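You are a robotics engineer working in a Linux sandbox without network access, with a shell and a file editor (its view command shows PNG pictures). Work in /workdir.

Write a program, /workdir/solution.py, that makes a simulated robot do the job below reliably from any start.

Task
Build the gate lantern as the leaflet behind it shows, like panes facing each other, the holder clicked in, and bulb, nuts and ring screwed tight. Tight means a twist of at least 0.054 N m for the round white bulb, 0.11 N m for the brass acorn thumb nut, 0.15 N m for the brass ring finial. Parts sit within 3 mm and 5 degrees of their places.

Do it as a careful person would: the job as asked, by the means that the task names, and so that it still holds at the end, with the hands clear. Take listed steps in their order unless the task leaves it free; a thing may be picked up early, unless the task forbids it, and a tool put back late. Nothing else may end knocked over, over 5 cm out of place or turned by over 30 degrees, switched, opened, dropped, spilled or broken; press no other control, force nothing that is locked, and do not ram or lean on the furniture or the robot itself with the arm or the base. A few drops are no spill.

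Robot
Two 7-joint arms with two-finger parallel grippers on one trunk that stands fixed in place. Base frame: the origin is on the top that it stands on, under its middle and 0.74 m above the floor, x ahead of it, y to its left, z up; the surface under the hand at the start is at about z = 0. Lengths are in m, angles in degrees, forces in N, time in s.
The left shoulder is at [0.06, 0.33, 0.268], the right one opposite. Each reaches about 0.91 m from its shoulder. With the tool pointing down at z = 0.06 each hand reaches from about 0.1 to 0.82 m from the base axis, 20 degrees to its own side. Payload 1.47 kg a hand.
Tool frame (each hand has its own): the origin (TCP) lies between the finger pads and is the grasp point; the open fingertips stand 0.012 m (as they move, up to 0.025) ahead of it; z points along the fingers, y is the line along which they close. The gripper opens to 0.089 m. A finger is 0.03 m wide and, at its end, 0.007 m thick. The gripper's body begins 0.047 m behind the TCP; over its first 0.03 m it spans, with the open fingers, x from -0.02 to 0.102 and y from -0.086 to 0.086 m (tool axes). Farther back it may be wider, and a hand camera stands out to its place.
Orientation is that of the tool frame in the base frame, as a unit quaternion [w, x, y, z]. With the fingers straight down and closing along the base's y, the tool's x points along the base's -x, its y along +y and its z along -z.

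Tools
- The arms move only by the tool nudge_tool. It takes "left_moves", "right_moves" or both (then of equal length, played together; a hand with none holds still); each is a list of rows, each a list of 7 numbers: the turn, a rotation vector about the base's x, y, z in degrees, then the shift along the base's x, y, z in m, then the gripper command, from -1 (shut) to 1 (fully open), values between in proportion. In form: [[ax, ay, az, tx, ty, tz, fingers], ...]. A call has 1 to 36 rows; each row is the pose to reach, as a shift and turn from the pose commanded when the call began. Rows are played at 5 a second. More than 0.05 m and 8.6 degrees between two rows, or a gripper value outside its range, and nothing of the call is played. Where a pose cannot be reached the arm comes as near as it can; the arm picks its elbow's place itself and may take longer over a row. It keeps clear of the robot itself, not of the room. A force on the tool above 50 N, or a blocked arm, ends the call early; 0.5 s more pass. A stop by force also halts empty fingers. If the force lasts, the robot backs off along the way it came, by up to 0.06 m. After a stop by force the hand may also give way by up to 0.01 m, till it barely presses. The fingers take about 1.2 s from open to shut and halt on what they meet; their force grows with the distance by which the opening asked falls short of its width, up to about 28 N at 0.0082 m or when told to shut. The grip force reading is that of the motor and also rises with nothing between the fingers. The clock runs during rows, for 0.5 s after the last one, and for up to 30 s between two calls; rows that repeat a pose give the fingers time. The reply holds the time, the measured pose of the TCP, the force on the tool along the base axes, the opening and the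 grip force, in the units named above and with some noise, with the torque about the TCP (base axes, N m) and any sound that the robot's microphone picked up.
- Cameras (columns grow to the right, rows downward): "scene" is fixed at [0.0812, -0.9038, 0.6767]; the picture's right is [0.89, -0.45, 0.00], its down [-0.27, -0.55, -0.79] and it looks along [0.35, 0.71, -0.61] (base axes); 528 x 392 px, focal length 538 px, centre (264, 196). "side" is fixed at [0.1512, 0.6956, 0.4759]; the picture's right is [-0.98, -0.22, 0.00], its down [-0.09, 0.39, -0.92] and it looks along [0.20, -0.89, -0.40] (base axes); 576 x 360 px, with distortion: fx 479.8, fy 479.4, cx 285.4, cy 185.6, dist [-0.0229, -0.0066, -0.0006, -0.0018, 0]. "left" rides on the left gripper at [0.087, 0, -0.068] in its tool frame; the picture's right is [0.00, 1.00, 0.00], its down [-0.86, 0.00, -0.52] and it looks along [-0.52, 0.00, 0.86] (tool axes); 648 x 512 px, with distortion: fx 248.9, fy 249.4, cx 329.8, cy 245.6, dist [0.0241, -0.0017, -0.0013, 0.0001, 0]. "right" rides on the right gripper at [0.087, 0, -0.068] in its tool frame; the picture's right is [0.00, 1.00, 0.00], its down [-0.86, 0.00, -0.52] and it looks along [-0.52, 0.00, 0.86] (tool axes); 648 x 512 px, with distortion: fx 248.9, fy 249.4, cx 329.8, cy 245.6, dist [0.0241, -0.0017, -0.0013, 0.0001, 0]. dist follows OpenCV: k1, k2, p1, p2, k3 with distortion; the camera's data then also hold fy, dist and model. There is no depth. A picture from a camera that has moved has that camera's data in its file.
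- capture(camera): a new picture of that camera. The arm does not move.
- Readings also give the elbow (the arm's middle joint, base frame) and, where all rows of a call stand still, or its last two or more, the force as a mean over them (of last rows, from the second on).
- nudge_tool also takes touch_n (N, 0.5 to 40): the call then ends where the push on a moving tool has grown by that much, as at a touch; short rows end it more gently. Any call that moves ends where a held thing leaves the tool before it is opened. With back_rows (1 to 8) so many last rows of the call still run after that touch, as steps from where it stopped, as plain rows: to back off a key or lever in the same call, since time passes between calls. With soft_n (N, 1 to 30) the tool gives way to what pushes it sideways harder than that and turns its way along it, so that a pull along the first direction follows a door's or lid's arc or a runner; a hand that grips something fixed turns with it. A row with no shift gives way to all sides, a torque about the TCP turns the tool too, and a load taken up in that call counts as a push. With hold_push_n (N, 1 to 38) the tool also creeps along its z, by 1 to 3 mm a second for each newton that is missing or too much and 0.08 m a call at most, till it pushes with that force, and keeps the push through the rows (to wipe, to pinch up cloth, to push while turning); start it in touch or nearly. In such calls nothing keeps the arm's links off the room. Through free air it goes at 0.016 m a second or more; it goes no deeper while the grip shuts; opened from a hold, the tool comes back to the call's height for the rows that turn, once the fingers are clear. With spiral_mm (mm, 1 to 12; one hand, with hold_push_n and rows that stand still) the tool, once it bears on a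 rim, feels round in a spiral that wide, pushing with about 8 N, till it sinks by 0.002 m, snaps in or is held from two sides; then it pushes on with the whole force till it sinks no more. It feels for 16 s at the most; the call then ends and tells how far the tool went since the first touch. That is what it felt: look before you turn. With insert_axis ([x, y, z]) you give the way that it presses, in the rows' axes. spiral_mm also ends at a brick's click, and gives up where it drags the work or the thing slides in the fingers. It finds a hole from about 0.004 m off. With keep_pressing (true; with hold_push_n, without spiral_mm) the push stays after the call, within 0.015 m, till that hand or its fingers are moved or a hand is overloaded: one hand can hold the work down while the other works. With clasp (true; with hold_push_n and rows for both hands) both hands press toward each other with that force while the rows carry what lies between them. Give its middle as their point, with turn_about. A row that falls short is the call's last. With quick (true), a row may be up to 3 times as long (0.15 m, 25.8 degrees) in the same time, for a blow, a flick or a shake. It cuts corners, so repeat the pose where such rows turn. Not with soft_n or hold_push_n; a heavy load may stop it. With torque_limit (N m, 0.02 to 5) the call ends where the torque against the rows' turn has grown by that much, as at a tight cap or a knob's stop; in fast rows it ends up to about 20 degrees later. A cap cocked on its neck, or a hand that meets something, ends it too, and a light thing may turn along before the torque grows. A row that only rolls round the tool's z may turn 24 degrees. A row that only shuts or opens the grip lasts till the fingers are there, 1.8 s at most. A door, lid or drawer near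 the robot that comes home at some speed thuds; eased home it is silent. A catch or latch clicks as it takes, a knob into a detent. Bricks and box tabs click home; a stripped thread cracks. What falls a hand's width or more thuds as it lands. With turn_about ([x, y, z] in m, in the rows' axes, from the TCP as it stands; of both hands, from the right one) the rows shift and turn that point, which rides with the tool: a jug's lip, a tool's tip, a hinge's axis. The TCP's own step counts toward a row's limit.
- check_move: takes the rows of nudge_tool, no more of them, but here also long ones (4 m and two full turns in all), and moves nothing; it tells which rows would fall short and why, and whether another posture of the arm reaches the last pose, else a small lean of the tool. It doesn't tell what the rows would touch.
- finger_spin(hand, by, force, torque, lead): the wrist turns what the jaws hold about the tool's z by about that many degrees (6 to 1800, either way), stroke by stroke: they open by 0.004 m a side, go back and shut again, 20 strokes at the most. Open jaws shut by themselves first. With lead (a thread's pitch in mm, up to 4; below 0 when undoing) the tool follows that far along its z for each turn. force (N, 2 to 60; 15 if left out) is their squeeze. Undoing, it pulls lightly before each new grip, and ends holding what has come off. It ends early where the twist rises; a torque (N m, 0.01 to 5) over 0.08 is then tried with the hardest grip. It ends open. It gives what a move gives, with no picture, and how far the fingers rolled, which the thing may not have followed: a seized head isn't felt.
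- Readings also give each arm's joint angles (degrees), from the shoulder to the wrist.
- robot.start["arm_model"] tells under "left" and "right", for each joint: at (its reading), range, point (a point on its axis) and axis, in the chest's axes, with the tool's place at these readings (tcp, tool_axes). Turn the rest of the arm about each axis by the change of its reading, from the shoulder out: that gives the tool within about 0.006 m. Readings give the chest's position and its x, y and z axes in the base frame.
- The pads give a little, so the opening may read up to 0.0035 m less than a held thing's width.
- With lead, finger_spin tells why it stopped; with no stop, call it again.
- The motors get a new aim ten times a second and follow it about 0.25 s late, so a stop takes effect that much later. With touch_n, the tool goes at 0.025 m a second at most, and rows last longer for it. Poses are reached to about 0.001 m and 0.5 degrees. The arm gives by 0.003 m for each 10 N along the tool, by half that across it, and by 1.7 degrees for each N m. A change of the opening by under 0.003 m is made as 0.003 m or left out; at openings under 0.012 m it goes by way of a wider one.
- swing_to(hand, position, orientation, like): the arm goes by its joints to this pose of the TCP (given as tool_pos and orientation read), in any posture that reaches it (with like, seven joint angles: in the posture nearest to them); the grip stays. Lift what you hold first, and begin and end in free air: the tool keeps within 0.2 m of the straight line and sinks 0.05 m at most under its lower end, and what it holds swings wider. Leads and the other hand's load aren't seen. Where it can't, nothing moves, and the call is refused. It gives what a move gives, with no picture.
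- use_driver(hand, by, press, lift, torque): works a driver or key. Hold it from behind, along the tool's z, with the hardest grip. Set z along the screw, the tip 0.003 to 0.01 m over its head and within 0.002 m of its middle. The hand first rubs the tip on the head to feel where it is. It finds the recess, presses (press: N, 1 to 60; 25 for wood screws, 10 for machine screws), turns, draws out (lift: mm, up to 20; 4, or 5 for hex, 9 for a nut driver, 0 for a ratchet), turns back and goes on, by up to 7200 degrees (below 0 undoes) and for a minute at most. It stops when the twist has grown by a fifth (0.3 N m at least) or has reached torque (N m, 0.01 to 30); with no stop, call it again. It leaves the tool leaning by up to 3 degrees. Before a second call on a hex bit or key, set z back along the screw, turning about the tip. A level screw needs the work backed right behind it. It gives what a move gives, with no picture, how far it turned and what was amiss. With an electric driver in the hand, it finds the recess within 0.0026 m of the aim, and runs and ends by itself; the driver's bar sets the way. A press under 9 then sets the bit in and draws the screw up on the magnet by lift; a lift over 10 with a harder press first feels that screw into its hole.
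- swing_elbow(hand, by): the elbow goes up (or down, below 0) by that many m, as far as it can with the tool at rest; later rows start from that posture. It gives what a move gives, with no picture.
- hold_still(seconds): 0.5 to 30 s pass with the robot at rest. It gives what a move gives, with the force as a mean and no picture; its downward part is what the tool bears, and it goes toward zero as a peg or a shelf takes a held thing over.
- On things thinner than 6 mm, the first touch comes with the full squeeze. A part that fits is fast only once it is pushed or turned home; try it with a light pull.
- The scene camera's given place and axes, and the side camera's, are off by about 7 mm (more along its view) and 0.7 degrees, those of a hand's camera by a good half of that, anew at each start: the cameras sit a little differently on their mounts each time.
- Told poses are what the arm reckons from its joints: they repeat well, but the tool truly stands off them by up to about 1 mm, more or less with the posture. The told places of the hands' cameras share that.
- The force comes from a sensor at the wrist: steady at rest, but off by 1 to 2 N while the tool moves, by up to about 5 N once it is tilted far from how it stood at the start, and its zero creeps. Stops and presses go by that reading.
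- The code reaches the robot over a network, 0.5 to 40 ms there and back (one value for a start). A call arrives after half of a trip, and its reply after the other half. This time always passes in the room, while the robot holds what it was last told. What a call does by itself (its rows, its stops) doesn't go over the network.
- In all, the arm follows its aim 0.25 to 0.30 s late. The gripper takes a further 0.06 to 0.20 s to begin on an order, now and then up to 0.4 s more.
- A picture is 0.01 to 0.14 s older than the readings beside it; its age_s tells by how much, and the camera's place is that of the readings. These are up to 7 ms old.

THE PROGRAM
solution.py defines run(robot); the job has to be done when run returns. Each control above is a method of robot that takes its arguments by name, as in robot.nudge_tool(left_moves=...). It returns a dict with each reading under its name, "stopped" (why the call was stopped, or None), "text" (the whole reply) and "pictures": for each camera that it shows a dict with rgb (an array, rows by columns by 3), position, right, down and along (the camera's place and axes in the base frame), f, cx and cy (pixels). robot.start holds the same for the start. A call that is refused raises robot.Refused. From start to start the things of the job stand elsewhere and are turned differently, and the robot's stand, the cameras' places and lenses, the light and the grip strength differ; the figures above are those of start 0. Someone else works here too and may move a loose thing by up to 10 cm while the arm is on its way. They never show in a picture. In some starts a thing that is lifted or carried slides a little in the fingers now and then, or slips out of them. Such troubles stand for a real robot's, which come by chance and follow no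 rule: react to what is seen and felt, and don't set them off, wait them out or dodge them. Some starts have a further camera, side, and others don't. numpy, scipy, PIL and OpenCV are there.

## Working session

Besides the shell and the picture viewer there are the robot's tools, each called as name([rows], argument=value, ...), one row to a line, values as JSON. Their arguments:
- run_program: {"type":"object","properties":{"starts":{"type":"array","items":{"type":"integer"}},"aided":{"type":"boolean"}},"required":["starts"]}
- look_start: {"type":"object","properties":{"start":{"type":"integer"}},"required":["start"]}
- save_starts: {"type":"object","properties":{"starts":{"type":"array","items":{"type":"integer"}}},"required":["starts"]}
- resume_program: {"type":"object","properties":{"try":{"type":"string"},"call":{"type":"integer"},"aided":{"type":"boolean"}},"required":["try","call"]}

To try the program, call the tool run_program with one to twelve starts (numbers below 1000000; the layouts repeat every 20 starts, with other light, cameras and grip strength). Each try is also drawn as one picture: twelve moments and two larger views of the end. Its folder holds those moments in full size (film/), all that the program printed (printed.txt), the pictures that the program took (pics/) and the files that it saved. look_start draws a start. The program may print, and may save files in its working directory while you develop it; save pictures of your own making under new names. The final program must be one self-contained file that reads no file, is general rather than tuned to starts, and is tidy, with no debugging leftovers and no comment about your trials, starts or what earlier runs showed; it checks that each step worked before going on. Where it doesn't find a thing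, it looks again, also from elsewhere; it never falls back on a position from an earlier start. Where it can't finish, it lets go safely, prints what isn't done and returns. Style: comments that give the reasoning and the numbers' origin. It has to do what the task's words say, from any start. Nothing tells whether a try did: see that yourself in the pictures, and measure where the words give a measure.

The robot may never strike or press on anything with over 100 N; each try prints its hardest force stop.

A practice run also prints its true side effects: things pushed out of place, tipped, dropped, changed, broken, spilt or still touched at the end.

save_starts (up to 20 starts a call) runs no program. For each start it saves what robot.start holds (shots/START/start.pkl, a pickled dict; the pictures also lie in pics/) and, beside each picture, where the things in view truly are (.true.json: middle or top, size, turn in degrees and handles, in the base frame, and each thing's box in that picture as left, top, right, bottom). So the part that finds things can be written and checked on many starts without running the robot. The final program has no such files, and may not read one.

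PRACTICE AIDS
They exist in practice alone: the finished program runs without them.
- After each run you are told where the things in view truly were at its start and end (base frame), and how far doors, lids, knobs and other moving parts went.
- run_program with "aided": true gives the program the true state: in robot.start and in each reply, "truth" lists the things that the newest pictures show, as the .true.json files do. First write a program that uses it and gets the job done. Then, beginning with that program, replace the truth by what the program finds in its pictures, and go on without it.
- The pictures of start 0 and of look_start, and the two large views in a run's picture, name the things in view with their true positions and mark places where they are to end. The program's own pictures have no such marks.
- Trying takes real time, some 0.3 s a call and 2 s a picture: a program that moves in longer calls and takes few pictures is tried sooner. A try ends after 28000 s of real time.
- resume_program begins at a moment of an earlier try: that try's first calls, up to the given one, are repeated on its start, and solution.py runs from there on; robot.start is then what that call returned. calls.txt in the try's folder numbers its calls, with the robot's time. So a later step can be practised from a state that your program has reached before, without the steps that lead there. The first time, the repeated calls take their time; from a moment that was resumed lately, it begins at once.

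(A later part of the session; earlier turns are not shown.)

View /workdir/v/a.png

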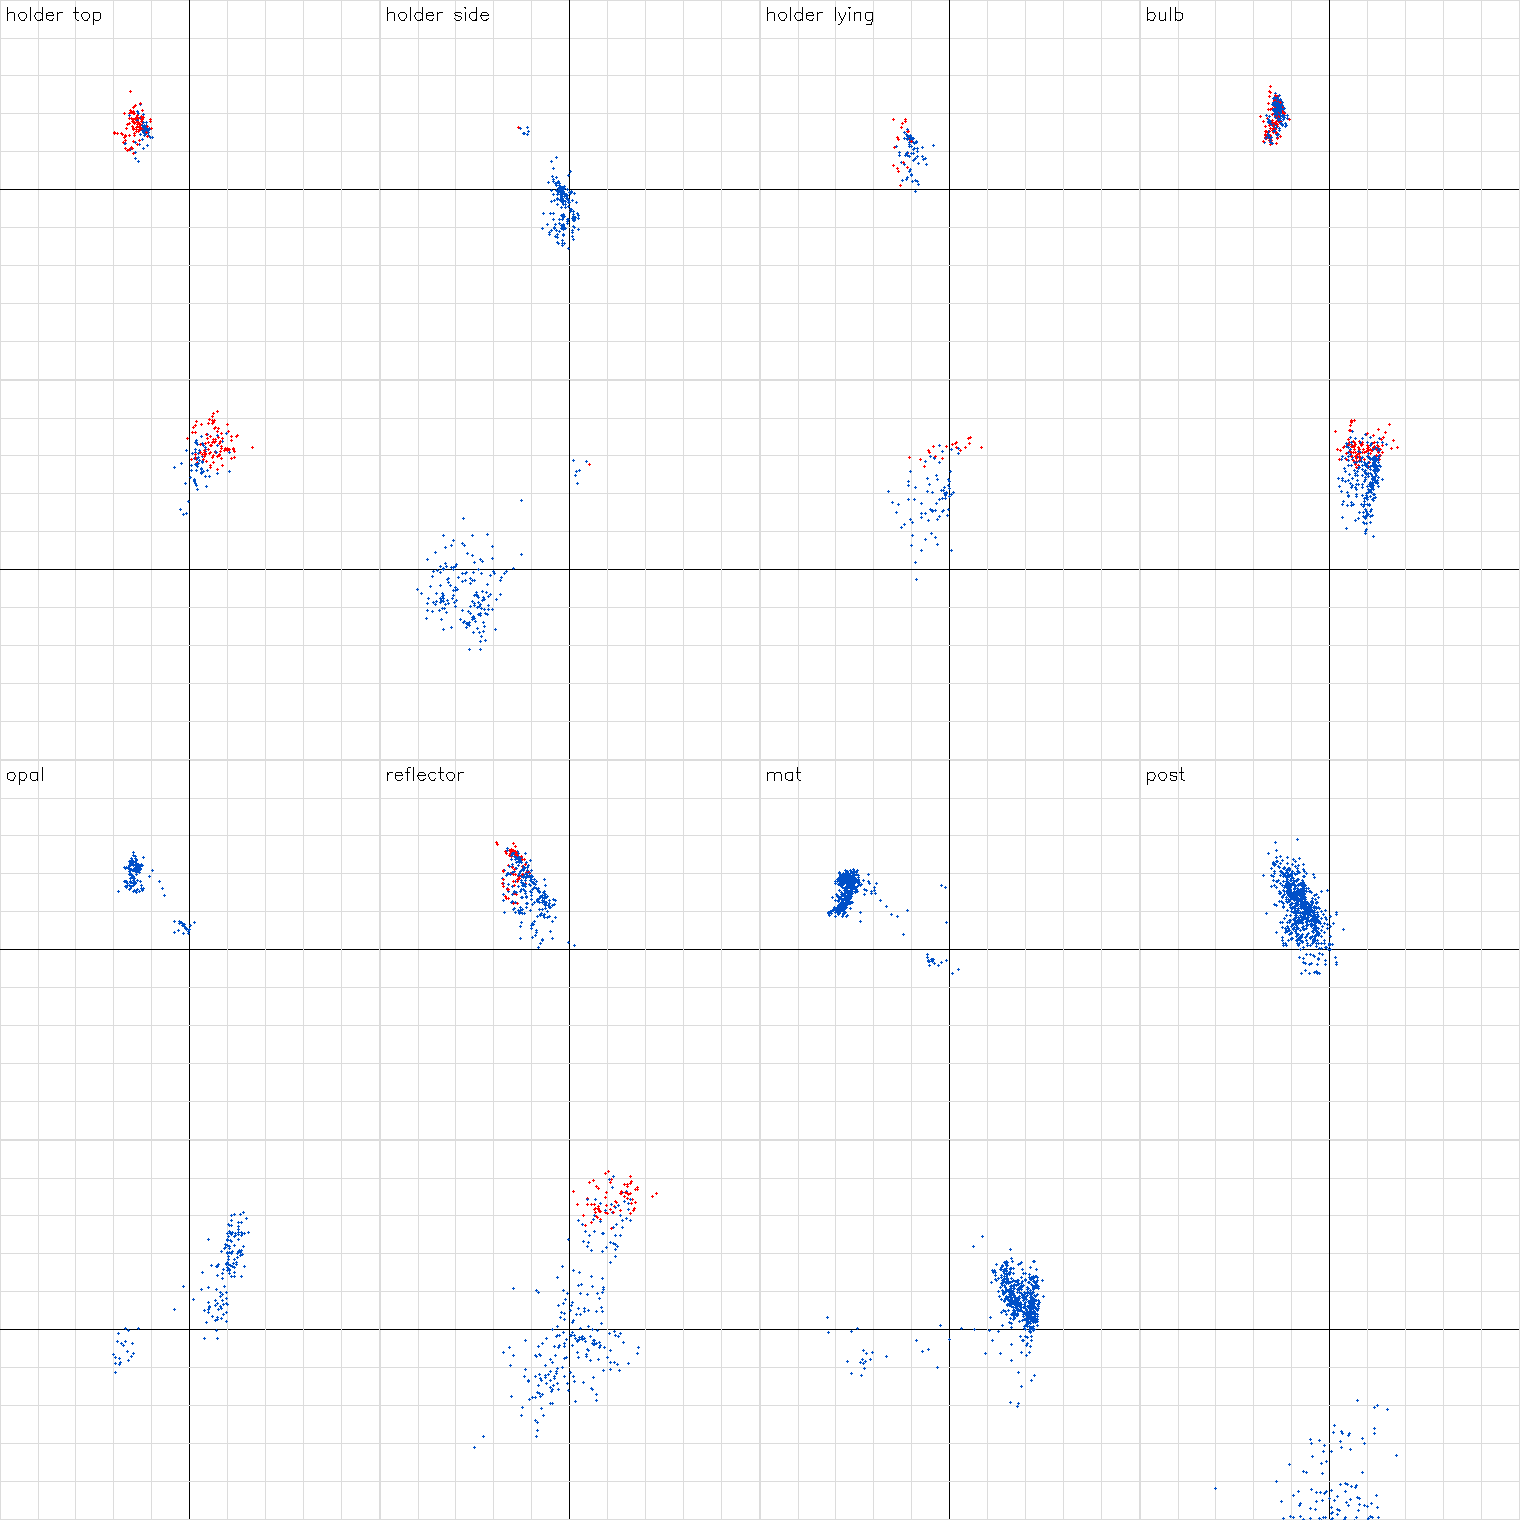

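```bash
cd /workdir && wc -l src/*.py && cat src/10_geometry.py src/20_gripper.py src/30_vision.py
```

```text
  153 src/10_geometry.py
   50 src/20_gripper.py
  206 src/30_vision.py
  125 src/35_parts.py
  156 src/40_finding.py
  111 src/45_grips.py
  148 src/50_hand.py
  166 src/60_site.py
  550 src/70_builder.py
 1665 total
import copy
import itertools
from contextlib import contextmanager
from functools import cached_property, lru_cache

import cv2
import numpy as np
from scipy import ndimage
from scipy.optimize import least_squares
from scipy.spatial import cKDTree
from scipy.spatial.transform import Rotation

MM = 0.001
X, Y, Z = np.eye(3)


# ---------------------------------------------------------------- poses

def turn(axis, degrees):
    return Rotation.from_rotvec(np.asarray(axis, float) * degrees, degrees=True).as_matrix()


def pose(p=(0, 0, 0), R=np.eye(3)):
    T = np.eye(4)
    T[:3, :3], T[:3, 3] = R, p
    return T


def inv(T):
    return pose(-T[:3, :3].T @ T[:3, 3], T[:3, :3].T)


def apply(T, points):
    return np.asarray(points, float) @ T[:3, :3].T + T[:3, 3]


def shifted(T, d):
    return pose(T[:3, 3] + d, T[:3, :3])


def raised(T, height):
    return shifted(T, Z * height)


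def backed(T, distance):
    """A tool's pose drawn back along its own z."""
    return shifted(T, -T[:3, 2] * distance)


def unit(v):
    v = np.asarray(v, float)
    return v / np.maximum(np.linalg.norm(v, axis=-1, keepdims=True), 1e-12)


def rotvec(R):
    return Rotation.from_matrix(R).as_rotvec(degrees=True)


def apart(A, B):
    """The angle between two poses."""
    return float(np.linalg.norm(rotvec(A[:3, :3] @ B[:3, :3].T)))


def wrap(angle, period=360):
    return (angle + period / 2) % period - period / 2


def heading(v):
    return float(np.degrees(np.arctan2(v[1], v[0])))


def angle_between(a, b):
    return float(np.degrees(np.arccos(np.clip(unit(a) @ unit(b), -1, 1))))


def swing(a, b):
    """The smallest rotation that takes direction a to direction b."""
    return turn(unit(np.cross(a, b)), angle_between(a, b))


# ---------------------------------------------------------------- shapes

class Mesh:
    """Edges (two ends and the two faces' normals) and triangles of a solid."""

    def __init__(self, ends, normals, tris, tri_normals):
        self.ends, self.normals, self.tris, self.tri_normals = ends, normals, tris, tri_normals
        # Faces that meet at over 23 degrees show a line even where both are in view.
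        self.crease = (normals[:, 0] * normals[:, 1]).sum(1) < np.cos(np.radians(23))

    def __add__(self, other):
        return Mesh(*(np.concatenate(pair) for pair in zip(self.arrays(), other.arrays())))

    def arrays(self):
        return self.ends, self.normals, self.tris, self.tri_normals

    def at(self, T):
        R = T[:3, :3]
        return Mesh(apply(T, self.ends), self.normals @ R.T, apply(T, self.tris), self.tri_normals @ R.T)

    def skin(self, spacing=2.5 * MM):
        """Points all over the faces, one in each cube of that size."""
        clouds = []
        for tri in self.tris:
            n = int(np.linalg.norm(tri - tri[[1, 2, 0]], axis=1).max() / spacing) + 1
            u, v = np.triu_indices(n + 1)
            clouds.append(np.c_[u, v - u, n - v] / n @ tri)
        points = np.concatenate([self.tris.reshape(-1, 3)] + clouds)
        return points[np.unique((points / spacing).round(), axis=0, return_index=True)[1]]


def loft(rings):
    """A skin over closed rings of points (mm), anticlockwise, listed from below round the outside."""
    p = np.asarray(rings, float) * MM
    q = np.roll(p, -1, axis=1)
    normal = unit(np.cross(q[1:] - p[:-1], p[1:] - q[:-1]))
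    for band in normal:
        if np.all(np.abs(band[:, 2]) > 0.9999):     # a flat cap, also over a grooved outline
            band[:] = Z * np.sign(band[:, 2].sum())
    ends = np.concatenate([np.stack([p[1:-1], q[1:-1]], 2), np.stack([q[:-1], q[1:]], 2)]).reshape(-1, 2, 3)
    sides = np.concatenate([np.stack([normal[:-1], normal[1:]], 2),
                            np.stack([normal, np.roll(normal, -1, axis=1)], 2)]).reshape(-1, 2, 3)
    tris = np.concatenate([np.stack([p[:-1], q[:-1], q[1:]], 2), np.stack([p[:-1], q[1:], p[1:]], 2)]).reshape(-1, 3, 3)
    real = np.linalg.norm(ends[:, 0] - ends[:, 1], axis=1) > 1e-7
    solid = np.linalg.norm(np.cross(tris[:, 1] - tris[:, 0], tris[:, 2] - tris[:, 0]), axis=1) > 1e-12
    return Mesh(ends[real], sides[real], tris[solid], np.tile(normal.reshape(-1, 3), (2, 1))[solid])


def lathe(profile, sides=32):
    """A solid from its (radius, height) outline in mm; with few sides the radius is that of the flats."""
    a = (np.arange(sides) + 0.5) * 2 * np.pi / sides
    k = 1 / np.cos(np.pi / sides) if sides <= 8 else 1 / np.cos(np.pi / sides) ** 0.5
    return loft([np.c_[k * r * np.cos(a), k * r * np.sin(a), np.full(sides, z)] for r, z in profile])


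def prism(outline, z0, z1):
    o = np.asarray(outline, float)
    mid = o * 0 + o.mean(0)
    return loft([np.c_[xy, np.full(len(o), z)] for xy, z in ((mid, z0), (o, z0), (o, z1), (mid, z1))])


def box(x0, x1, y0, y1, z0, z1):
    return prism([(x0, y0), (x1, y0), (x1, y1), (x0, y1)], z0, z1)


def bore(radius, z):
    """The mouth of a hole in a level face."""
    return lathe([(radius + 0.01, z), (radius, z), (radius, z - 0.01)], 20)


def fourfold(mesh):
    copies = [mesh.at(pose(R=turn(Z, a))) for a in (0, 90, 180, 270)]
    return sum(copies[1:], copies[0])


# ---------------------------------------------------------------- the gripper's shape

WIDEST = 88.8 * MM
CAMERA_SEAT = pose([0.087, 0, -0.068], np.array([[0, 1, 0], [-0.8549, 0, -0.5188], [-0.5188, 0, 0.8549]]).T)


def fingertip(opening):
    """How far the fingertips stand ahead of the TCP: 12 mm when open, up to 25 mm on their 55 mm links."""
    return -0.030 + np.sqrt(0.055 ** 2 - (0.0355 - (WIDEST - opening) / 2) ** 2)


def gripper_boxes(opening):
    """Boxes (mm, tool frame) round pads, finger backs, knuckles, body and camera, measured on side views."""
    y, t = opening / MM / 2, fingertip(opening) / MM
    finger = [(-15, 15, y, y + 7, t - 42, t), (-9, 9, y, y + 13, t - 42, t - 9),
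              (-16, 16, y + 1, y + 28, t - 56, t - 42), (-16, 16, y + 1, y + 49, t - 95, t - 56)]
    mirrored = [(x0, x1, -y1, -y0, z0, z1) for x0, x1, y0, y1, z0, z1 in finger]
    return finger + mirrored + [(-22, 22, -53, 53, -80, -47), (-38, 38, -53, 53, -190, -80),
                                (-56, -33, -14, 14, -120, -83), (70, 108, -12, 12, -102, -58)]


def gripper_mesh(opening):
    boxes = [box(*b) for b in gripper_boxes(opening)]
    return sum(boxes[1:], boxes[0])


@lru_cache(maxsize=32)
def gripper_points(opening):
    """Points on the gripper's boxes, about 5 mm apart."""
    clouds = []
    for b in gripper_boxes(opening):
        axes = [np.linspace(lo, hi, int((hi - lo) / 5) + 2) for lo, hi in zip(b[::2], b[1::2])]
        grid = np.stack(np.meshgrid(*axes, indexing='ij'), -1)
        skin = np.ones(grid.shape[:3], bool)
        skin[1:-1, 1:-1, 1:-1] = False
        clouds.append(grid[skin])
    return np.concatenate(clouds) * MM


def down(facing):
    """The tool pointing straight down, its camera on the side that this heading names."""
    return turn(Z, facing) @ np.diag([1.0, -1.0, -1.0])


def lean_and_facing(R):
    """A tool's orientation as down(facing) followed by a lean (rotation vector)."""
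    lean = swing(-Z, R[:, 2])
    return rotvec(lean), heading(lean.T @ R[:, 0])


# ---------------------------------------------------------------- pictures

def ramp(value, start, end):
    return np.clip((value - start) / (end - start), 0, 1)


def sample(image, uv):
    """Values of an image at pixel positions of any shape; zero outside."""
    flat = np.asarray(uv, np.float32).reshape(-1, 2)
    padded = np.resize(flat, (len(flat) // 1024 + 1, 1024, 2))      # OpenCV takes no long single row
    values = cv2.remap(image, padded, None, cv2.INTER_LINEAR).reshape(-1, *image.shape[2:])
    return values[:len(flat)].reshape(*np.shape(uv)[:-1], *image.shape[2:])


class View:
    """A hand camera's picture, with the camera's pose: the told one times the error of its mount."""

    def __init__(self, picture, mount, opening):
        axes = np.array([picture['right'], picture['down'], picture['along']], float).T
        self.told = pose(picture['position'], Rotation.from_matrix(axes).as_matrix())
        self.tool = self.told @ inv(CAMERA_SEAT)
        self.focal = np.array([picture['f'], picture.get('fy', picture['f'])], float)
        self.centre = np.array([picture['cx'], picture['cy']], float) - 0.5     # told from the first pixel's corner
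        self.dist = np.asarray(picture.get('dist', np.zeros(5)), float)
        self.smooth = cv2.GaussianBlur(np.asarray(picture['rgb'], np.float32), (0, 0), 0.6)
        self.opening, self.wood = opening, None
        self.remount(mount)

    def remount(self, mount):
        self.T = self.told @ mount
        self.free = self.beside_gripper(margin=9 if np.array_equal(mount, np.eye(4)) else 2)

    @property
    def eye(self):
        return self.T[:3, 3]

    def beside_gripper(self, margin):
        """The pixels that the own fingers and the gripper's body (the lowest sixth) leave free."""
        covered = np.zeros(self.smooth.shape[:2], np.uint8)
        for b in gripper_boxes(self.opening)[:8]:
            corners = np.array(list(itertools.product(b[:2], b[2:4], b[4:]))) * MM
            cv2.fillConvexPoly(covered, cv2.convexHull(self.project(apply(self.tool, corners)).round().astype(int)), 1)
        covered[len(covered) * 5 // 6:] = 1
        return cv2.dilate(covered, np.ones((2 * margin + 1,) * 2)) == 0

    def project(self, points):
        """Pixel columns and rows; points behind the camera or far aside land outside the picture."""
        c = apply(inv(self.T), points)
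        depth = np.maximum(c[..., 2], 1e-6)
        x, y = np.clip(c[..., 0] / depth, -2, 2), np.clip(c[..., 1] / depth, -2, 2)
        k1, k2, p1, p2, k3 = self.dist
        r2 = x * x + y * y
        k = 1 + r2 * (k1 + r2 * (k2 + r2 * k3))
        bent = np.stack([x * k + 2 * p1 * x * y + p2 * (r2 + 2 * x * x),
                         y * k + p1 * (r2 + 2 * y * y) + 2 * p2 * x * y], -1)
        return bent * self.focal + self.centre

    def inside(self, uv):
        return np.all((uv > 3) & (uv < np.array(self.free.shape[::-1]) - 4), axis=-1)

    def sees(self, points):
        uv = self.project(points)
        return self.inside(uv) & (sample(self.free.view(np.uint8), uv) > 0)

    def hidden(self, points, mesh, slack=0.7 * MM):
        """Which points lie behind a face of the mesh."""
        towards = ((self.eye - mesh.tris[:, 0]) * mesh.tri_normals).sum(1) > 0
        tris = (mesh.tris[towards] - self.eye).astype(np.float32)
        ray = (points - self.eye).astype(np.float32)
        if not len(tris) or not len(ray):
            return np.zeros(len(ray), bool)
        # The ray's weights on the three corners: all positive inside, summing to over 1 behind.
        duals = np.cross(tris[:, [1, 2, 0]], tris[:, [2, 0, 1]])
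        volume = (duals[:, 0] * tris[:, 0]).sum(1)
        duals = (duals / np.where(np.abs(volume) < 1e-14, 1e-14, volume)[:, None, None]).transpose(1, 2, 0).copy()
        limit = 1 + slack / np.linalg.norm(ray, axis=1, keepdims=True)
        behind = np.zeros(len(ray), bool)
        for k in range(0, len(ray), 64):
            a, b, c = (ray[k:k + 64] @ duals[i] for i in range(3))
            behind[k:k + 64] = ((a > 0) & (b > 0) & (c > 0) & (a + b + c > limit[k:k + 64])).any(1)
        return behind

    def outline(self, mesh, blockers=(), held=False, spacing=2.5):
        """Points on the mesh's visible lines, some pixels apart, the lines' directions and, on its rim, the way out.
        A held thing may lie in front of the fingers, so there these count as one more blocker."""
        a, b = mesh.ends[:, 0], mesh.ends[:, 1]
        facing = np.einsum('ijk,ik->ij', mesh.normals, self.eye - (a + b) / 2) > 0
        drawn = np.flatnonzero((facing[:, 0] != facing[:, 1]) | (facing[:, 0] & mesh.crease))
        length = np.minimum(np.linalg.norm(self.project(a[drawn]) - self.project(b[drawn]), axis=1), 600) / spacing
        ends = np.cumsum(length)
        marks = np.arange(0.5, ends[-1], 1.0) if len(ends) else np.zeros(0)
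        k = np.searchsorted(ends, marks)
        edge, t = drawn[k], 1 - (ends[k] - marks) / length[k]
        points = a[edge] + t[:, None] * (b - a)[edge]
        keep = self.inside(self.project(points)) if held else self.sees(points)
        for solid in (mesh, *blockers, *([gripper_mesh(self.opening).at(self.tool)] if held else [])):
            keep[keep] = ~self.hidden(points[keep], solid)
        edge = edge[keep]
        return points[keep], unit(b - a)[edge], mesh.normals[edge].sum(1) * (facing[edge, :1] != facing[edge, 1:])

    def across(self, points, directions):
        """Pixels of the points, their lines' normals in the picture, and the pixels gained per metre of shift."""
        uv = self.project(points)
        normal = unit(self.project(points + 1e-4 * directions) - uv)[:, ::-1] * [1, -1]
        return uv, normal, np.stack([(self.project(points + 1e-4 * e) - uv) / 1e-4 for e in (X, Y, Z)], 1)

    def edges_near(self, uv, normal, reach):
        """For each point the offset (pixels along its normal) and strength of the best colour step within reach."""
        s = np.arange(-reach - 1.5, reach + 1.51, 0.5)
        line = uv[:, None] + s[None, :, None] * normal[:, None]
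        tangent = (normal[:, ::-1] * [1, -1])[:, None]
        profile = sum(cv2.remap(self.smooth, (line + k * tangent).astype(np.float32), None, cv2.INTER_CUBIC,
                                borderMode=cv2.BORDER_REPLICATE) for k in (-1, 0, 1)) / 3
        step = np.linalg.norm(profile[:, 2:] - profile[:, :-2], axis=2)
        before, here, after = step[:, :-2], step[:, 1:-1], step[:, 2:]
        s = s[2:-2]
        merit = np.where((here >= before) & (here > after), np.sqrt(here) * np.exp(-0.7 * (s / reach) ** 2), 0)
        i = (np.arange(len(uv)), merit.argmax(1))
        bend = np.minimum(before[i] - 2 * here[i] + after[i], -1e-6)
        offset = s[i[1]] + np.clip(0.25 * (before[i] - after[i]) / bend, -0.25, 0.25)
        return offset, np.where(merit[i] > 0, here[i], 0)

    @cached_property
    def grain(self):
        """The way that lines run at each pixel, as the cosine and sine of twice their normal's angle; short
        where the contrast is low. Clutter averages out to nothing in it."""
        gx, gy = (cv2.Sobel(self.smooth, cv2.CV_32F, *d) / 8 for d in ((1, 0), (0, 1)))
        xx, yy, xy = (cv2.GaussianBlur(product.sum(2), (0, 0), 0.8) for product in (gx * gx, gy * gy, gx * gy))
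        return np.dstack([xx - yy, 2 * xy]) / (xx + yy + 7.0 ** 2)[..., None]

    def agreement(self, uv, normal):
        twice = np.stack([normal[:, 0] ** 2 - normal[:, 1] ** 2, 2 * normal[:, 0] * normal[:, 1]], 1)
        return (sample(self.grain, uv) * twice).sum(-1)

    def colour(self, name):
        """How well each pixel fits a material. The tints are logarithms of ratios to the board's wood, which
        takes out the light and the camera's cast; the limits lie between the materials' measured clusters."""
        red, light, blue = np.moveaxis(np.log(self.smooth / self.wood + 0.03), 2, 0)
        red, blue = red - light, blue - light
        grey = ramp(blue, 0.05, 0.13) * ramp(red + blue, -0.05, 0.02)
        return {'grey': lambda: grey * ramp(light, -0.4, -0.1),
                'white': lambda: grey * ramp(light, -0.1, 0.25),
                'black': lambda: np.maximum(grey * ramp(light, 0, -0.3), ramp(light, -0.8, -1.2) * ramp(red, 0.1, 0)),
                'copper': lambda: ramp(red, 0.12, 0.25) * ramp(blue + 1.3 * red, -0.05, 0.1),
                'brown': lambda: ramp(red, 0.03, 0.09) * ramp(red, 0.3, 0.2) * ramp(blue, -0.3, -0.2),
                'amber': lambda: ramp(blue, -0.1, -0.3) * ramp(blue + 1.3 * red, 0.05, -0.1) * ramp(red, 0, 0.1),
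                'brass': lambda: ramp(blue, -0.06, -0.25) * ramp(blue + 1.3 * red, 0, -0.15) * ramp(red, -0.2, -0.1),
                'wood': lambda: ramp(np.hypot(red, blue), 0.12, 0.06),
                'vivid': lambda: ramp(np.maximum(np.abs(red), blue), 0.4, 0.55)}[name]().astype(np.float32)


# ---------------------------------------------------------------- fitting a shape to pictures

def moved(T, step, pivot):
    """T after a step (mm and degrees, along the pivot's axes) about the pivot."""
    return pivot @ pose(step[:3] * MM, turn(step[3:], 1)) @ inv(pivot) @ T


def fit(mesh, T, views, pivot, spread, blockers=(), held_in=None, reaches=(4, 3, 2, 1.5, 1.5)):
    """The pose near T at which the mesh's lines lie on the pictures' edges.
    spread tells how far off T may be, in mm and degrees along the pivot's axes. Blur makes things look some
    0.4 pixels larger or smaller all round; that is a seventh unknown, or it would be taken for nearness."""
    total, prior = np.zeros(7), np.r_[spread, 0.4] ** -2.0
    for reach in reaches:
        A, b = np.diag(prior), -prior * total
        for view in views:
            points, directions, outward = view.outline(mesh.at(T), blockers, view is held_in)
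            if len(points) < 5:
                continue
            uv, normal, rate = view.across(points, directions)
            rate = np.einsum('nij,nj->ni', rate, normal)
            grows = np.sign((rate * outward).sum(1))
            offset, strength = view.edges_near(uv + total[6] * grows[:, None] * normal, normal, reach)
            rate = rate @ pivot[:3, :3]
            J = np.c_[rate * MM, np.radians(np.cross(apply(inv(pivot), points), rate)), grows]
            # Faint and far-off edges count for little. Points on lines that run alike share their errors, so
            # that any number of them tell no more than ten would: a short edge holds its own against a long one.
            trust = ramp(strength, 3, 28) ** 2
            degree = np.degrees(np.arctan2(*normal.T)).round().astype(int) % 180
            alike = ndimage.convolve1d(np.bincount(degree, trust, 180), np.ones(29), mode='wrap')[degree]
            weight = trust / (1 + (2.5 * offset / reach) ** 2) ** 2 / (1 + alike / 10) / 0.35 ** 2
            A += J.T @ (J * weight[:, None])
            b += J.T @ (weight * offset)
        step = np.linalg.solve(A, b)
        T, total = moved(T, step[:6], pivot), total + step
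    return T


def likeness(mesh, T, views, shifts=np.zeros((1, 3)), blockers=(), held_in=None):
    """How well the mesh's lines run along the pictures' own, from 0 (clutter) to 1, for each shift of T."""
    total, count = np.zeros(len(shifts)), 0
    for view in views:
        points, directions, _ = view.outline(mesh.at(T), blockers, view is held_in)
        if len(points):
            uv, normal, rate = view.across(points, directions)
            total += view.agreement(uv + np.einsum('si,nij->snj', shifts, rate), normal).sum(1)
            count += len(points)
    return total / max(count, 25)


def patch(half, step):
    """Level shifts on a square grid."""
    s = np.arange(-half, half + step / 2, step)
    return np.array([(x, y, 0) for x in s for y in s]) * MM
```

```bash
cd /workdir && cat src/35_parts.py src/40_finding.py
```

```text
# ---------------------------------------------------------------- the kit
# Sizes in mm, from outlines fitted to close pictures. A part's origin is the middle of its foot, z its way up.

BOARD = 12 * MM         # the parts lie on a board this thick, on the top that the robot stands on
ROD = 46                # the four rods stand this far from the middle along both axes
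DECK = 18               # the base's upper face
ROD_TOP = 128


def circle(radius, z, n=12):
    a = np.arange(n) * 2 * np.pi / n
    return np.c_[radius * np.cos(a), radius * np.sin(a), np.full(n, z)]


def square(half, z):
    return np.array([turn(Z, a) @ (half, s * half, z) for a in (0, 90, 180, 270) for s in (-1, -0.5, 0, 0.5)])


def octagon(half, z):
    """The roof's outline: the sides that run along its spigot are the longer ones."""
    return np.array([turn(Z, a) @ (half, s * 0.477 * half, z) for a in (0, 90, 180, 270) for s in (-1, 1)])


def arc(r, z, radius, degrees):
    return [(r + radius * np.cos(a), z + radius * np.sin(a)) for a in np.radians(degrees)]


class Kind:
    """A sort of thing. spots are points on or in it that show its colour; period is the turn about z after which
    it looks the same (0 if round); rests are the ways it can lie: (tilt about its y, height of its support over the
    board); falls are further tilts that it takes only after a fall."""

    def __init__(self, name, mesh, colour, spots, period=0, rests=((0, 0),), falls=()):
        self.name, self.mesh, self.colour, self.period = name, mesh, colour, period
        self.rests, self.falls = rests, tuple((tilt, 0) for tilt in falls)
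        self.spots = np.concatenate(spots) * MM
        self.skin = mesh.skin()
        self.height = self.skin[:, 2].max()
        self.middle = Z * self.height / 2
        self.bulk = self.skin.mean(0)       # near the centre of mass
        self.radius = np.linalg.norm(self.skin[:, :2], axis=1).max()

    def joined(self, other, T):
        both = copy.copy(self)
        both.mesh, both.skin = self.mesh + other.mesh.at(T), np.concatenate([self.skin, apply(T, other.skin)])
        return both

    def yaws_to_try(self, upright):
        """Turns round a first guess, in steps that move the farthest corner by about 2 mm."""
        if upright and not self.period:
            return (0,)
        step = np.degrees(2 * MM / (self.radius if upright else max(self.radius, self.height / 2)))
        if upright and self in (POST, ROOF):        # their patches of colour tell nothing of their turn
            return np.arange(-45, 45, step)
        return step * (np.arange(-5, 5) if self.radius < 15 * MM else np.arange(-3, 4))

    def resting(self, tilt, support, yaw=0.0, xy=(0, 0)):
        R = turn(Z, yaw) @ turn(Y, tilt)
        return pose([*(xy - (R @ self.middle)[:2]), BOARD + support * MM - (self.skin @ R[2]).min()], R)


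def post_outline():
    side = np.array([(9, -9), (9, -2.1), (5.6, -2.1), (5.6, 2.1), (9, 2.1)])
    return np.concatenate([side @ turn(Z, a)[:2, :2].T for a in (0, 90, 180, 270)])


CORNER = pose([ROD * MM, ROD * MM, 0])
LOOP = pose([0, 0, 27.3 * MM], turn(Y, 90))       # the finial's loop stands in its y-z plane

BASE = Kind('base', lathe([(0, 0), (65.5, 0), (65.5, 9), (59.5, 9), (59.5, DECK), (0, DECK)], 4)
            + fourfold(lathe([(2.4, DECK), (2.4, ROD_TOP - 1), (1.7, ROD_TOP), (0, ROD_TOP)], 16).at(CORNER))
            + lathe([(4.3, DECK), (4.3, 31), (3.5, 32), (0, 32)], 16),
            'black', [square(57, 18), square(28, 18), square(14, 18)], 90)
HOLDER = Kind('lamp holder', lathe([(0, 14), (6, 14), (6, 0), (13, 0), (13, 44.5), (7.2, 44.5), (7.2, 28), (0, 28)]),
              'white', [circle(10, 44), circle(9, 30, 6), circle(9, 15, 6), circle(9, 2, 6)], rests=((0, 0), (90, 0)))
REFLECTOR = Kind('reflector', lathe([(13.5, 30), (27.3, 0), (29.3, 0), (17, 30), (17, 40), (13.5, 40), (13.5, 30)]),
                 'grey', [circle(15.2, 40, 20)])
BULB = Kind('bulb', lathe([(0, 0), (3, 0), (6.5, 3), (6.5, 15), (8.5, 20.4), (12.9, 32.4)]
                          + arc(0, 53.5, 20.5, range(-30, 91, 15))),
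            'white', [circle(16, 54), circle(8, 38, 6), circle(8, 68, 6)], rests=((0, 0), (73, 0)))
STAND = Kind('bulb stand', lathe([(7.5, 0), (17.8, 0), (17.8, 15), (7.5, 15), (7.5, 0)]), 'brown', [circle(13, 15)])
POST = Kind('post', prism(post_outline(), 0, 95) + bore(2.8, 95),
            'black', [circle(7, z, 4) for z in (15, 40, 65, 90)], 90, falls=(90,))
PANE_SPOTS = [[(0, y, z) for y in range(-36, 37, 9) for z in (45, 70, 87)]]
AMBER = Kind('amber pane', box(-1.5, 1.5, -39.5, 39.5, 0, 88), 'amber', PANE_SPOTS, 180, falls=(90, 76))
OPAL = Kind('opal pane', AMBER.mesh, 'white', PANE_SPOTS, 180, falls=(90, 76))
PANES = AMBER, OPAL
FRAME = Kind('top frame', lathe([(34, 3), (34, 0), (59, 0), (59, 6), (34, 6), (34, 3)], 4)
             + fourfold(bore(3.55, 6).at(CORNER)),
             'black', [square(56, 6), square(37, 6)], 90, rests=((0, 16), (0, 0)))
NUT = Kind('nut', lathe([(0, 0), (8.4, 0), (8.4, 10.5), (7.9, 12.5), (6.7, 14.3), (4.8, 15.8), (2.5, 16.7), (0, 17)], 24),
           'brass', [circle(6, 3, 6), circle(6, 11, 6)], falls=(90,))
ROOF = Kind('roof', lathe([(28.3, 9), (28.3, 0), (31, 0), (33, 2.5), (33, 9)], 4)      # the spigot for the frame's opening
            + loft([octagon(0, 9), octagon(49.7, 9), octagon(49.7, 12.7), octagon(14.8, 36.3), octagon(0, 36.3)])
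            + lathe([(12.9, 36.3), (12.9, 51.8), (0, 51.8)], 24) + lathe([(2.45, 51.8), (2.45, 67.8), (1.8, 68.8), (0, 68.8)], 16),
            'copper', [circle(46, 13, 16), circle(28, 25), circle(9, 45, 6)], 90)
DISC = Kind('rain disc', lathe([(3, 5), (3, 0), (24, 0), (24, 7), (3, 10), (3, 5)]),
            'black', [circle(21, 7, 16), circle(11, 7, 8)], rests=((0, 10), (0, 0)))
RING = Kind('ring finial', lathe([(0, 8), (2.6, 8), (2.6, 1.5), (4.2, 0), (12.9, 0), (12.9, 11), (0, 16)], 24)
            + lathe(arc(14.1, 0, 3.25, np.arange(0, 383, 22.5)), 28).at(LOOP),
            'brass', [circle(10, 5, 8), apply(LOOP, circle(15, 0, 14) * MM) / MM], 180,
            rests=((0, 0), (105, 0), (105, -12), (130, -12), (150, -12)))


class Thing:
    def __init__(self, kind, T, merit=1.0):
        self.kind, self.T, self.merit = kind, T, merit

    @property
    def mesh(self):
        return self.kind.mesh.at(self.T)

    @property
    def skin(self):
        return apply(self.T, self.kind.skin)

    @property
    def middle(self):
        return apply(self.T, self.kind.middle)

    @property
    def upright(self):
        return angle_between(self.T[:3, 2], Z) < 12


# ---------------------------------------------------------------- finding things

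LIKE = 0.33     # outlines that fit reach a likeness of 0.45 to 0.8, chance matches seldom 0.3
WIDE_BORE = 7.1     # with its countersink the holder's bore for the bulb looks 7.3 mm in radius, that for the stub 6.6


def best_views(views, thing, n=5):
    """The nearest views that show most of the thing."""
    points = thing.skin[::25]
    showing = [view for view in views if view.sees(points).mean() > 0.6]
    return sorted(showing, key=lambda view: np.linalg.norm(view.eye - thing.middle))[:n]


def refine(thing, views, search=4, yaws=(0,), blockers=()):
    """Slide and turn the thing on its support to where it looks best, then fit its pose."""
    kind, shifts = thing.kind, patch(search, 1)
    turned = [moved(thing.T, np.array([0, 0, 0, 0, 0, yaw]), pose(thing.middle)) for yaw in yaws]
    scores = np.array([likeness(kind.mesh, T, views, shifts, blockers) for T in turned])
    i, j = np.unravel_index(scores.argmax(), scores.shape)
    T = shifted(turned[i], shifts[j])
    # What stands is level and at its support's height; a finial or pane that lies may lean on an edge, but
    # one view cannot tell its height.
    if thing.upright:
        spread = (4, 4, 0.05, 0.01, 0.01, 6 if kind.period else 0.01)
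    elif kind in (RING, *PANES):
        spread = (4, 4, 3 if len(views) > 1 else 0.7, 10, 10, 10)
    else:
        spread = (4, 4, 0.3, 0.3, 0.3, 10)
    reaches = (4, 3, 2, 1.5) if thing.upright else (5, 4, 3, 3, 2, 2, 1.5)
    T = fit(kind.mesh, T, views, pose(apply(T, kind.middle)), spread, blockers, reaches=reaches)
    return Thing(kind, T, likeness(kind.mesh, T, views, blockers=blockers)[0])


class Survey:
    """Views of the work top, and for each place and height the share of them in which it has a given colour."""
    CELL = 2 * MM

    def __init__(self, views, corner=(0.1, -0.65), size=(0.55, 1.15)):
        self.views, self.corner = views, np.array(corner)
        self.grid = np.stack(np.meshgrid(*(np.arange(0, s, self.CELL) for s in size), indexing='ij'), -1) + corner
        self.votes, self.colour, self.masks = {}, None, []

    def vote(self, colour, z):
        z = 3 * round(z / MM / 3)
        if (colour, z) not in self.votes:
            if colour != self.colour:
                self.colour = colour
                self.masks = [(np.dstack([view.colour(colour), view.free]) * 255 * view.free[..., None]).astype(np.uint8)
                              for view in self.views]
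            coarse = np.dstack([self.grid[::4, ::4], np.full(self.grid[::4, ::4].shape[:2], z * MM)])
            both = 0
            for view, mask in zip(self.views, self.masks):
                # Where the view shows each place, and its say there: near views count most.
                say = np.exp(-(np.linalg.norm(coarse - view.eye, axis=2) / 0.25) ** 2) / 255
                uv, say = (cv2.warpAffine(a.astype(np.float32), 4 * np.eye(2, 3), self.grid.shape[1::-1])
                           for a in (view.project(coarse), say))
                both = both + cv2.remap(mask, uv, None, cv2.INTER_LINEAR) * say[..., None]
            self.votes[colour, z] = both[..., 0] / (both[..., 1] + 0.03)
        return self.votes[colour, z]

    def footprint(self, things):
        taken = np.zeros(self.grid.shape[:2], np.uint8)
        for thing in things:
            cells = ((thing.skin[:, 1::-1] - self.corner[::-1]) / self.CELL).round().astype(np.int32)
            cv2.fillConvexPoly(taken, cv2.convexHull(cells), 1)
        return taken > 0

    def board(self):
        """The board's outline: the least rectangle round the wood's largest patch, with what stands on it."""
        wood = ndimage.binary_opening(self.vote('wood', BOARD) > 0.5, iterations=2)
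        labels = ndimage.label(ndimage.binary_closing(wood, iterations=4))[0]
        largest = labels == np.bincount(labels[labels > 0]).argmax()
        centre, size, yaw = cv2.minAreaRect((self.grid[largest] / MM).astype(np.float32))
        if abs(wrap(yaw, 180)) > 45:
            size, yaw = size[::-1], yaw + 90
        return pose([*np.array(centre) * MM, BOARD], turn(Z, wrap(yaw, 180))), np.array(size) * MM / 2

    def guesses(self, kind, rests, barred, n):
        """For each way of resting, the places and turns at which most of the kind's spots have its colour."""
        for tilt, support in rests:
            period = 360 if tilt else kind.period
            yaws = np.arange(0, period, min(np.degrees(6 * MM / kind.radius), 15)) if period else [0]
            best, which = np.zeros((2, *barred.shape), np.float32)
            for yaw in yaws:
                score = sum(np.roll(self.vote(kind.colour, spot[2]) * ~barred, -(spot[:2] / self.CELL).round().astype(int), (0, 1))
                            for spot in apply(kind.resting(tilt, support, yaw), kind.spots)) * ~barred / len(kind.spots)
                which[score > best], best = yaw, np.maximum(best, score)
            peaks = np.argwhere((best == ndimage.maximum_filter(best, 9)) & (best > max(0.15, 0.35 * best.max())))
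            for cell in sorted(map(tuple, peaks), key=lambda c: -best[c])[:n]:
                yield Thing(kind, kind.resting(tilt, support, which[cell], self.grid[cell]), best[cell])

    def find(self, kind, count=1, others=(), barred=False, rests=None):
        """The best matches by colour and outline, clear of the other things."""
        guesses = list(self.guesses(kind, rests or kind.rests, self.footprint(others) | barred, count + 7))
        rough = [likeness(kind.mesh, guess.T, best_views(self.views, guess, 3), patch(6, 1.5)).max() for guess in guesses]
        matches = []
        for i in np.argsort([-(0.2 + look) * guess.merit for look, guess in zip(rough, guesses)])[:count + 4]:
            guess, views = guesses[i], best_views(self.views, guesses[i])
            # Leaning on an edge, the finial's loop is not level.
            for spin in (-40, -20, 0, 20, 40) if kind is RING and not guess.upright else (0,):
                match = refine(Thing(kind, guess.T @ pose(R=turn(Z, spin))), views, 7, kind.yaws_to_try(guess.upright))
                match.merit *= ramp(guess.merit, -0.3, 0.6)
                matches.append(match)
        return matches


def pick_out(matches, count=1, least=LIKE):
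    """The best of the matches that are not one and the same thing."""
    found = []
    for match in sorted(matches, key=lambda match: -match.merit):
        if match.merit > least and all(np.linalg.norm((match.middle - other.middle)[:2]) > 15 * MM for other in found):
            found.append(match)
    return found[:count]


def mouth(view, T):
    """The radius (mm) of the dark bore in the top of a holder at about T: where the mean light on circles round its
    middle is half way up. Blur does not shift that. The middle is where dark inside and light outside differ most."""
    radii = np.arange(3, 11, 0.5)
    circles = np.array([circle(radius, 44, 24) for radius in radii]) * MM + patch(3, 0.25)[:, None, None]
    light = sample(view.smooth, view.project(apply(T, circles))).mean((2, 3))
    light = light[(light[:, -6:].mean(1) - light[:, :7].mean(1)).argmax()]
    return radii[-1] + 0.25 - 0.5 * ramp(light, light[:3].mean(), light[-2:].mean()).sum()


def wood_colour(views):
    """The commonest colour of the work area in front of the robot, which the board covers."""
    area = patch(120, 8) * [1, 2, 1] + [0.35, -0.05, BOARD]
    return np.median(np.concatenate([sample(view.smooth, view.project(area[view.sees(area)])) for view in views]), 0)


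def calibrate(views, base):
    """The camera mount's error, from views of the base with the wrist turned different ways: only the true
    mount puts the base in one and the same place, level and on the board, in all of them."""
    marks = np.array([(x, y, z) for x in (-ROD, ROD) for y in (-ROD, ROD) for z in (DECK, ROD_TOP)]) * MM
    seen = []
    for view in views:
        # The mount is off by up to 12 mm, most of all along the line of sight.
        shifts = patch(12, 1.5)
        starts = [shifted(base.T, unit(base.middle - view.eye) * depth * MM) for depth in range(-12, 13, 3)]
        scores = [likeness(BASE.mesh, T, [view], shifts) for T in starts]
        fits = [fit(BASE.mesh, shifted(starts[i], shifts[scores[i].argmax()]), [view], pose(base.middle), (3, 3, 3, 1, 1, 1))
                for i in np.argsort(-np.max(scores, 1))[:3]]
        T = max(fits, key=lambda T: likeness(BASE.mesh, T, [view])[0])
        seen.append(apply(inv(view.T) @ T, marks))

    def misfit(x):
        mount = moved(np.eye(4), x[:6], np.eye(4))
        places = apply(moved(base.T, np.array([x[6], x[7], 0, 0, 0, x[8]]), base.T), marks)
        errors = [apply(view.told @ mount, points) - places for view, points in zip(views, seen)]
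        return np.r_[np.ravel(errors) / MM, x[:3] / 5, x[3:6] / 0.5]      # mounts are off by some 4 mm and 0.4 degrees

    x = least_squares(misfit, np.zeros(9), loss='soft_l1').x
    return moved(np.eye(4), x[:6], np.eye(4)), np.abs(misfit(x)[:-6]).mean()
```

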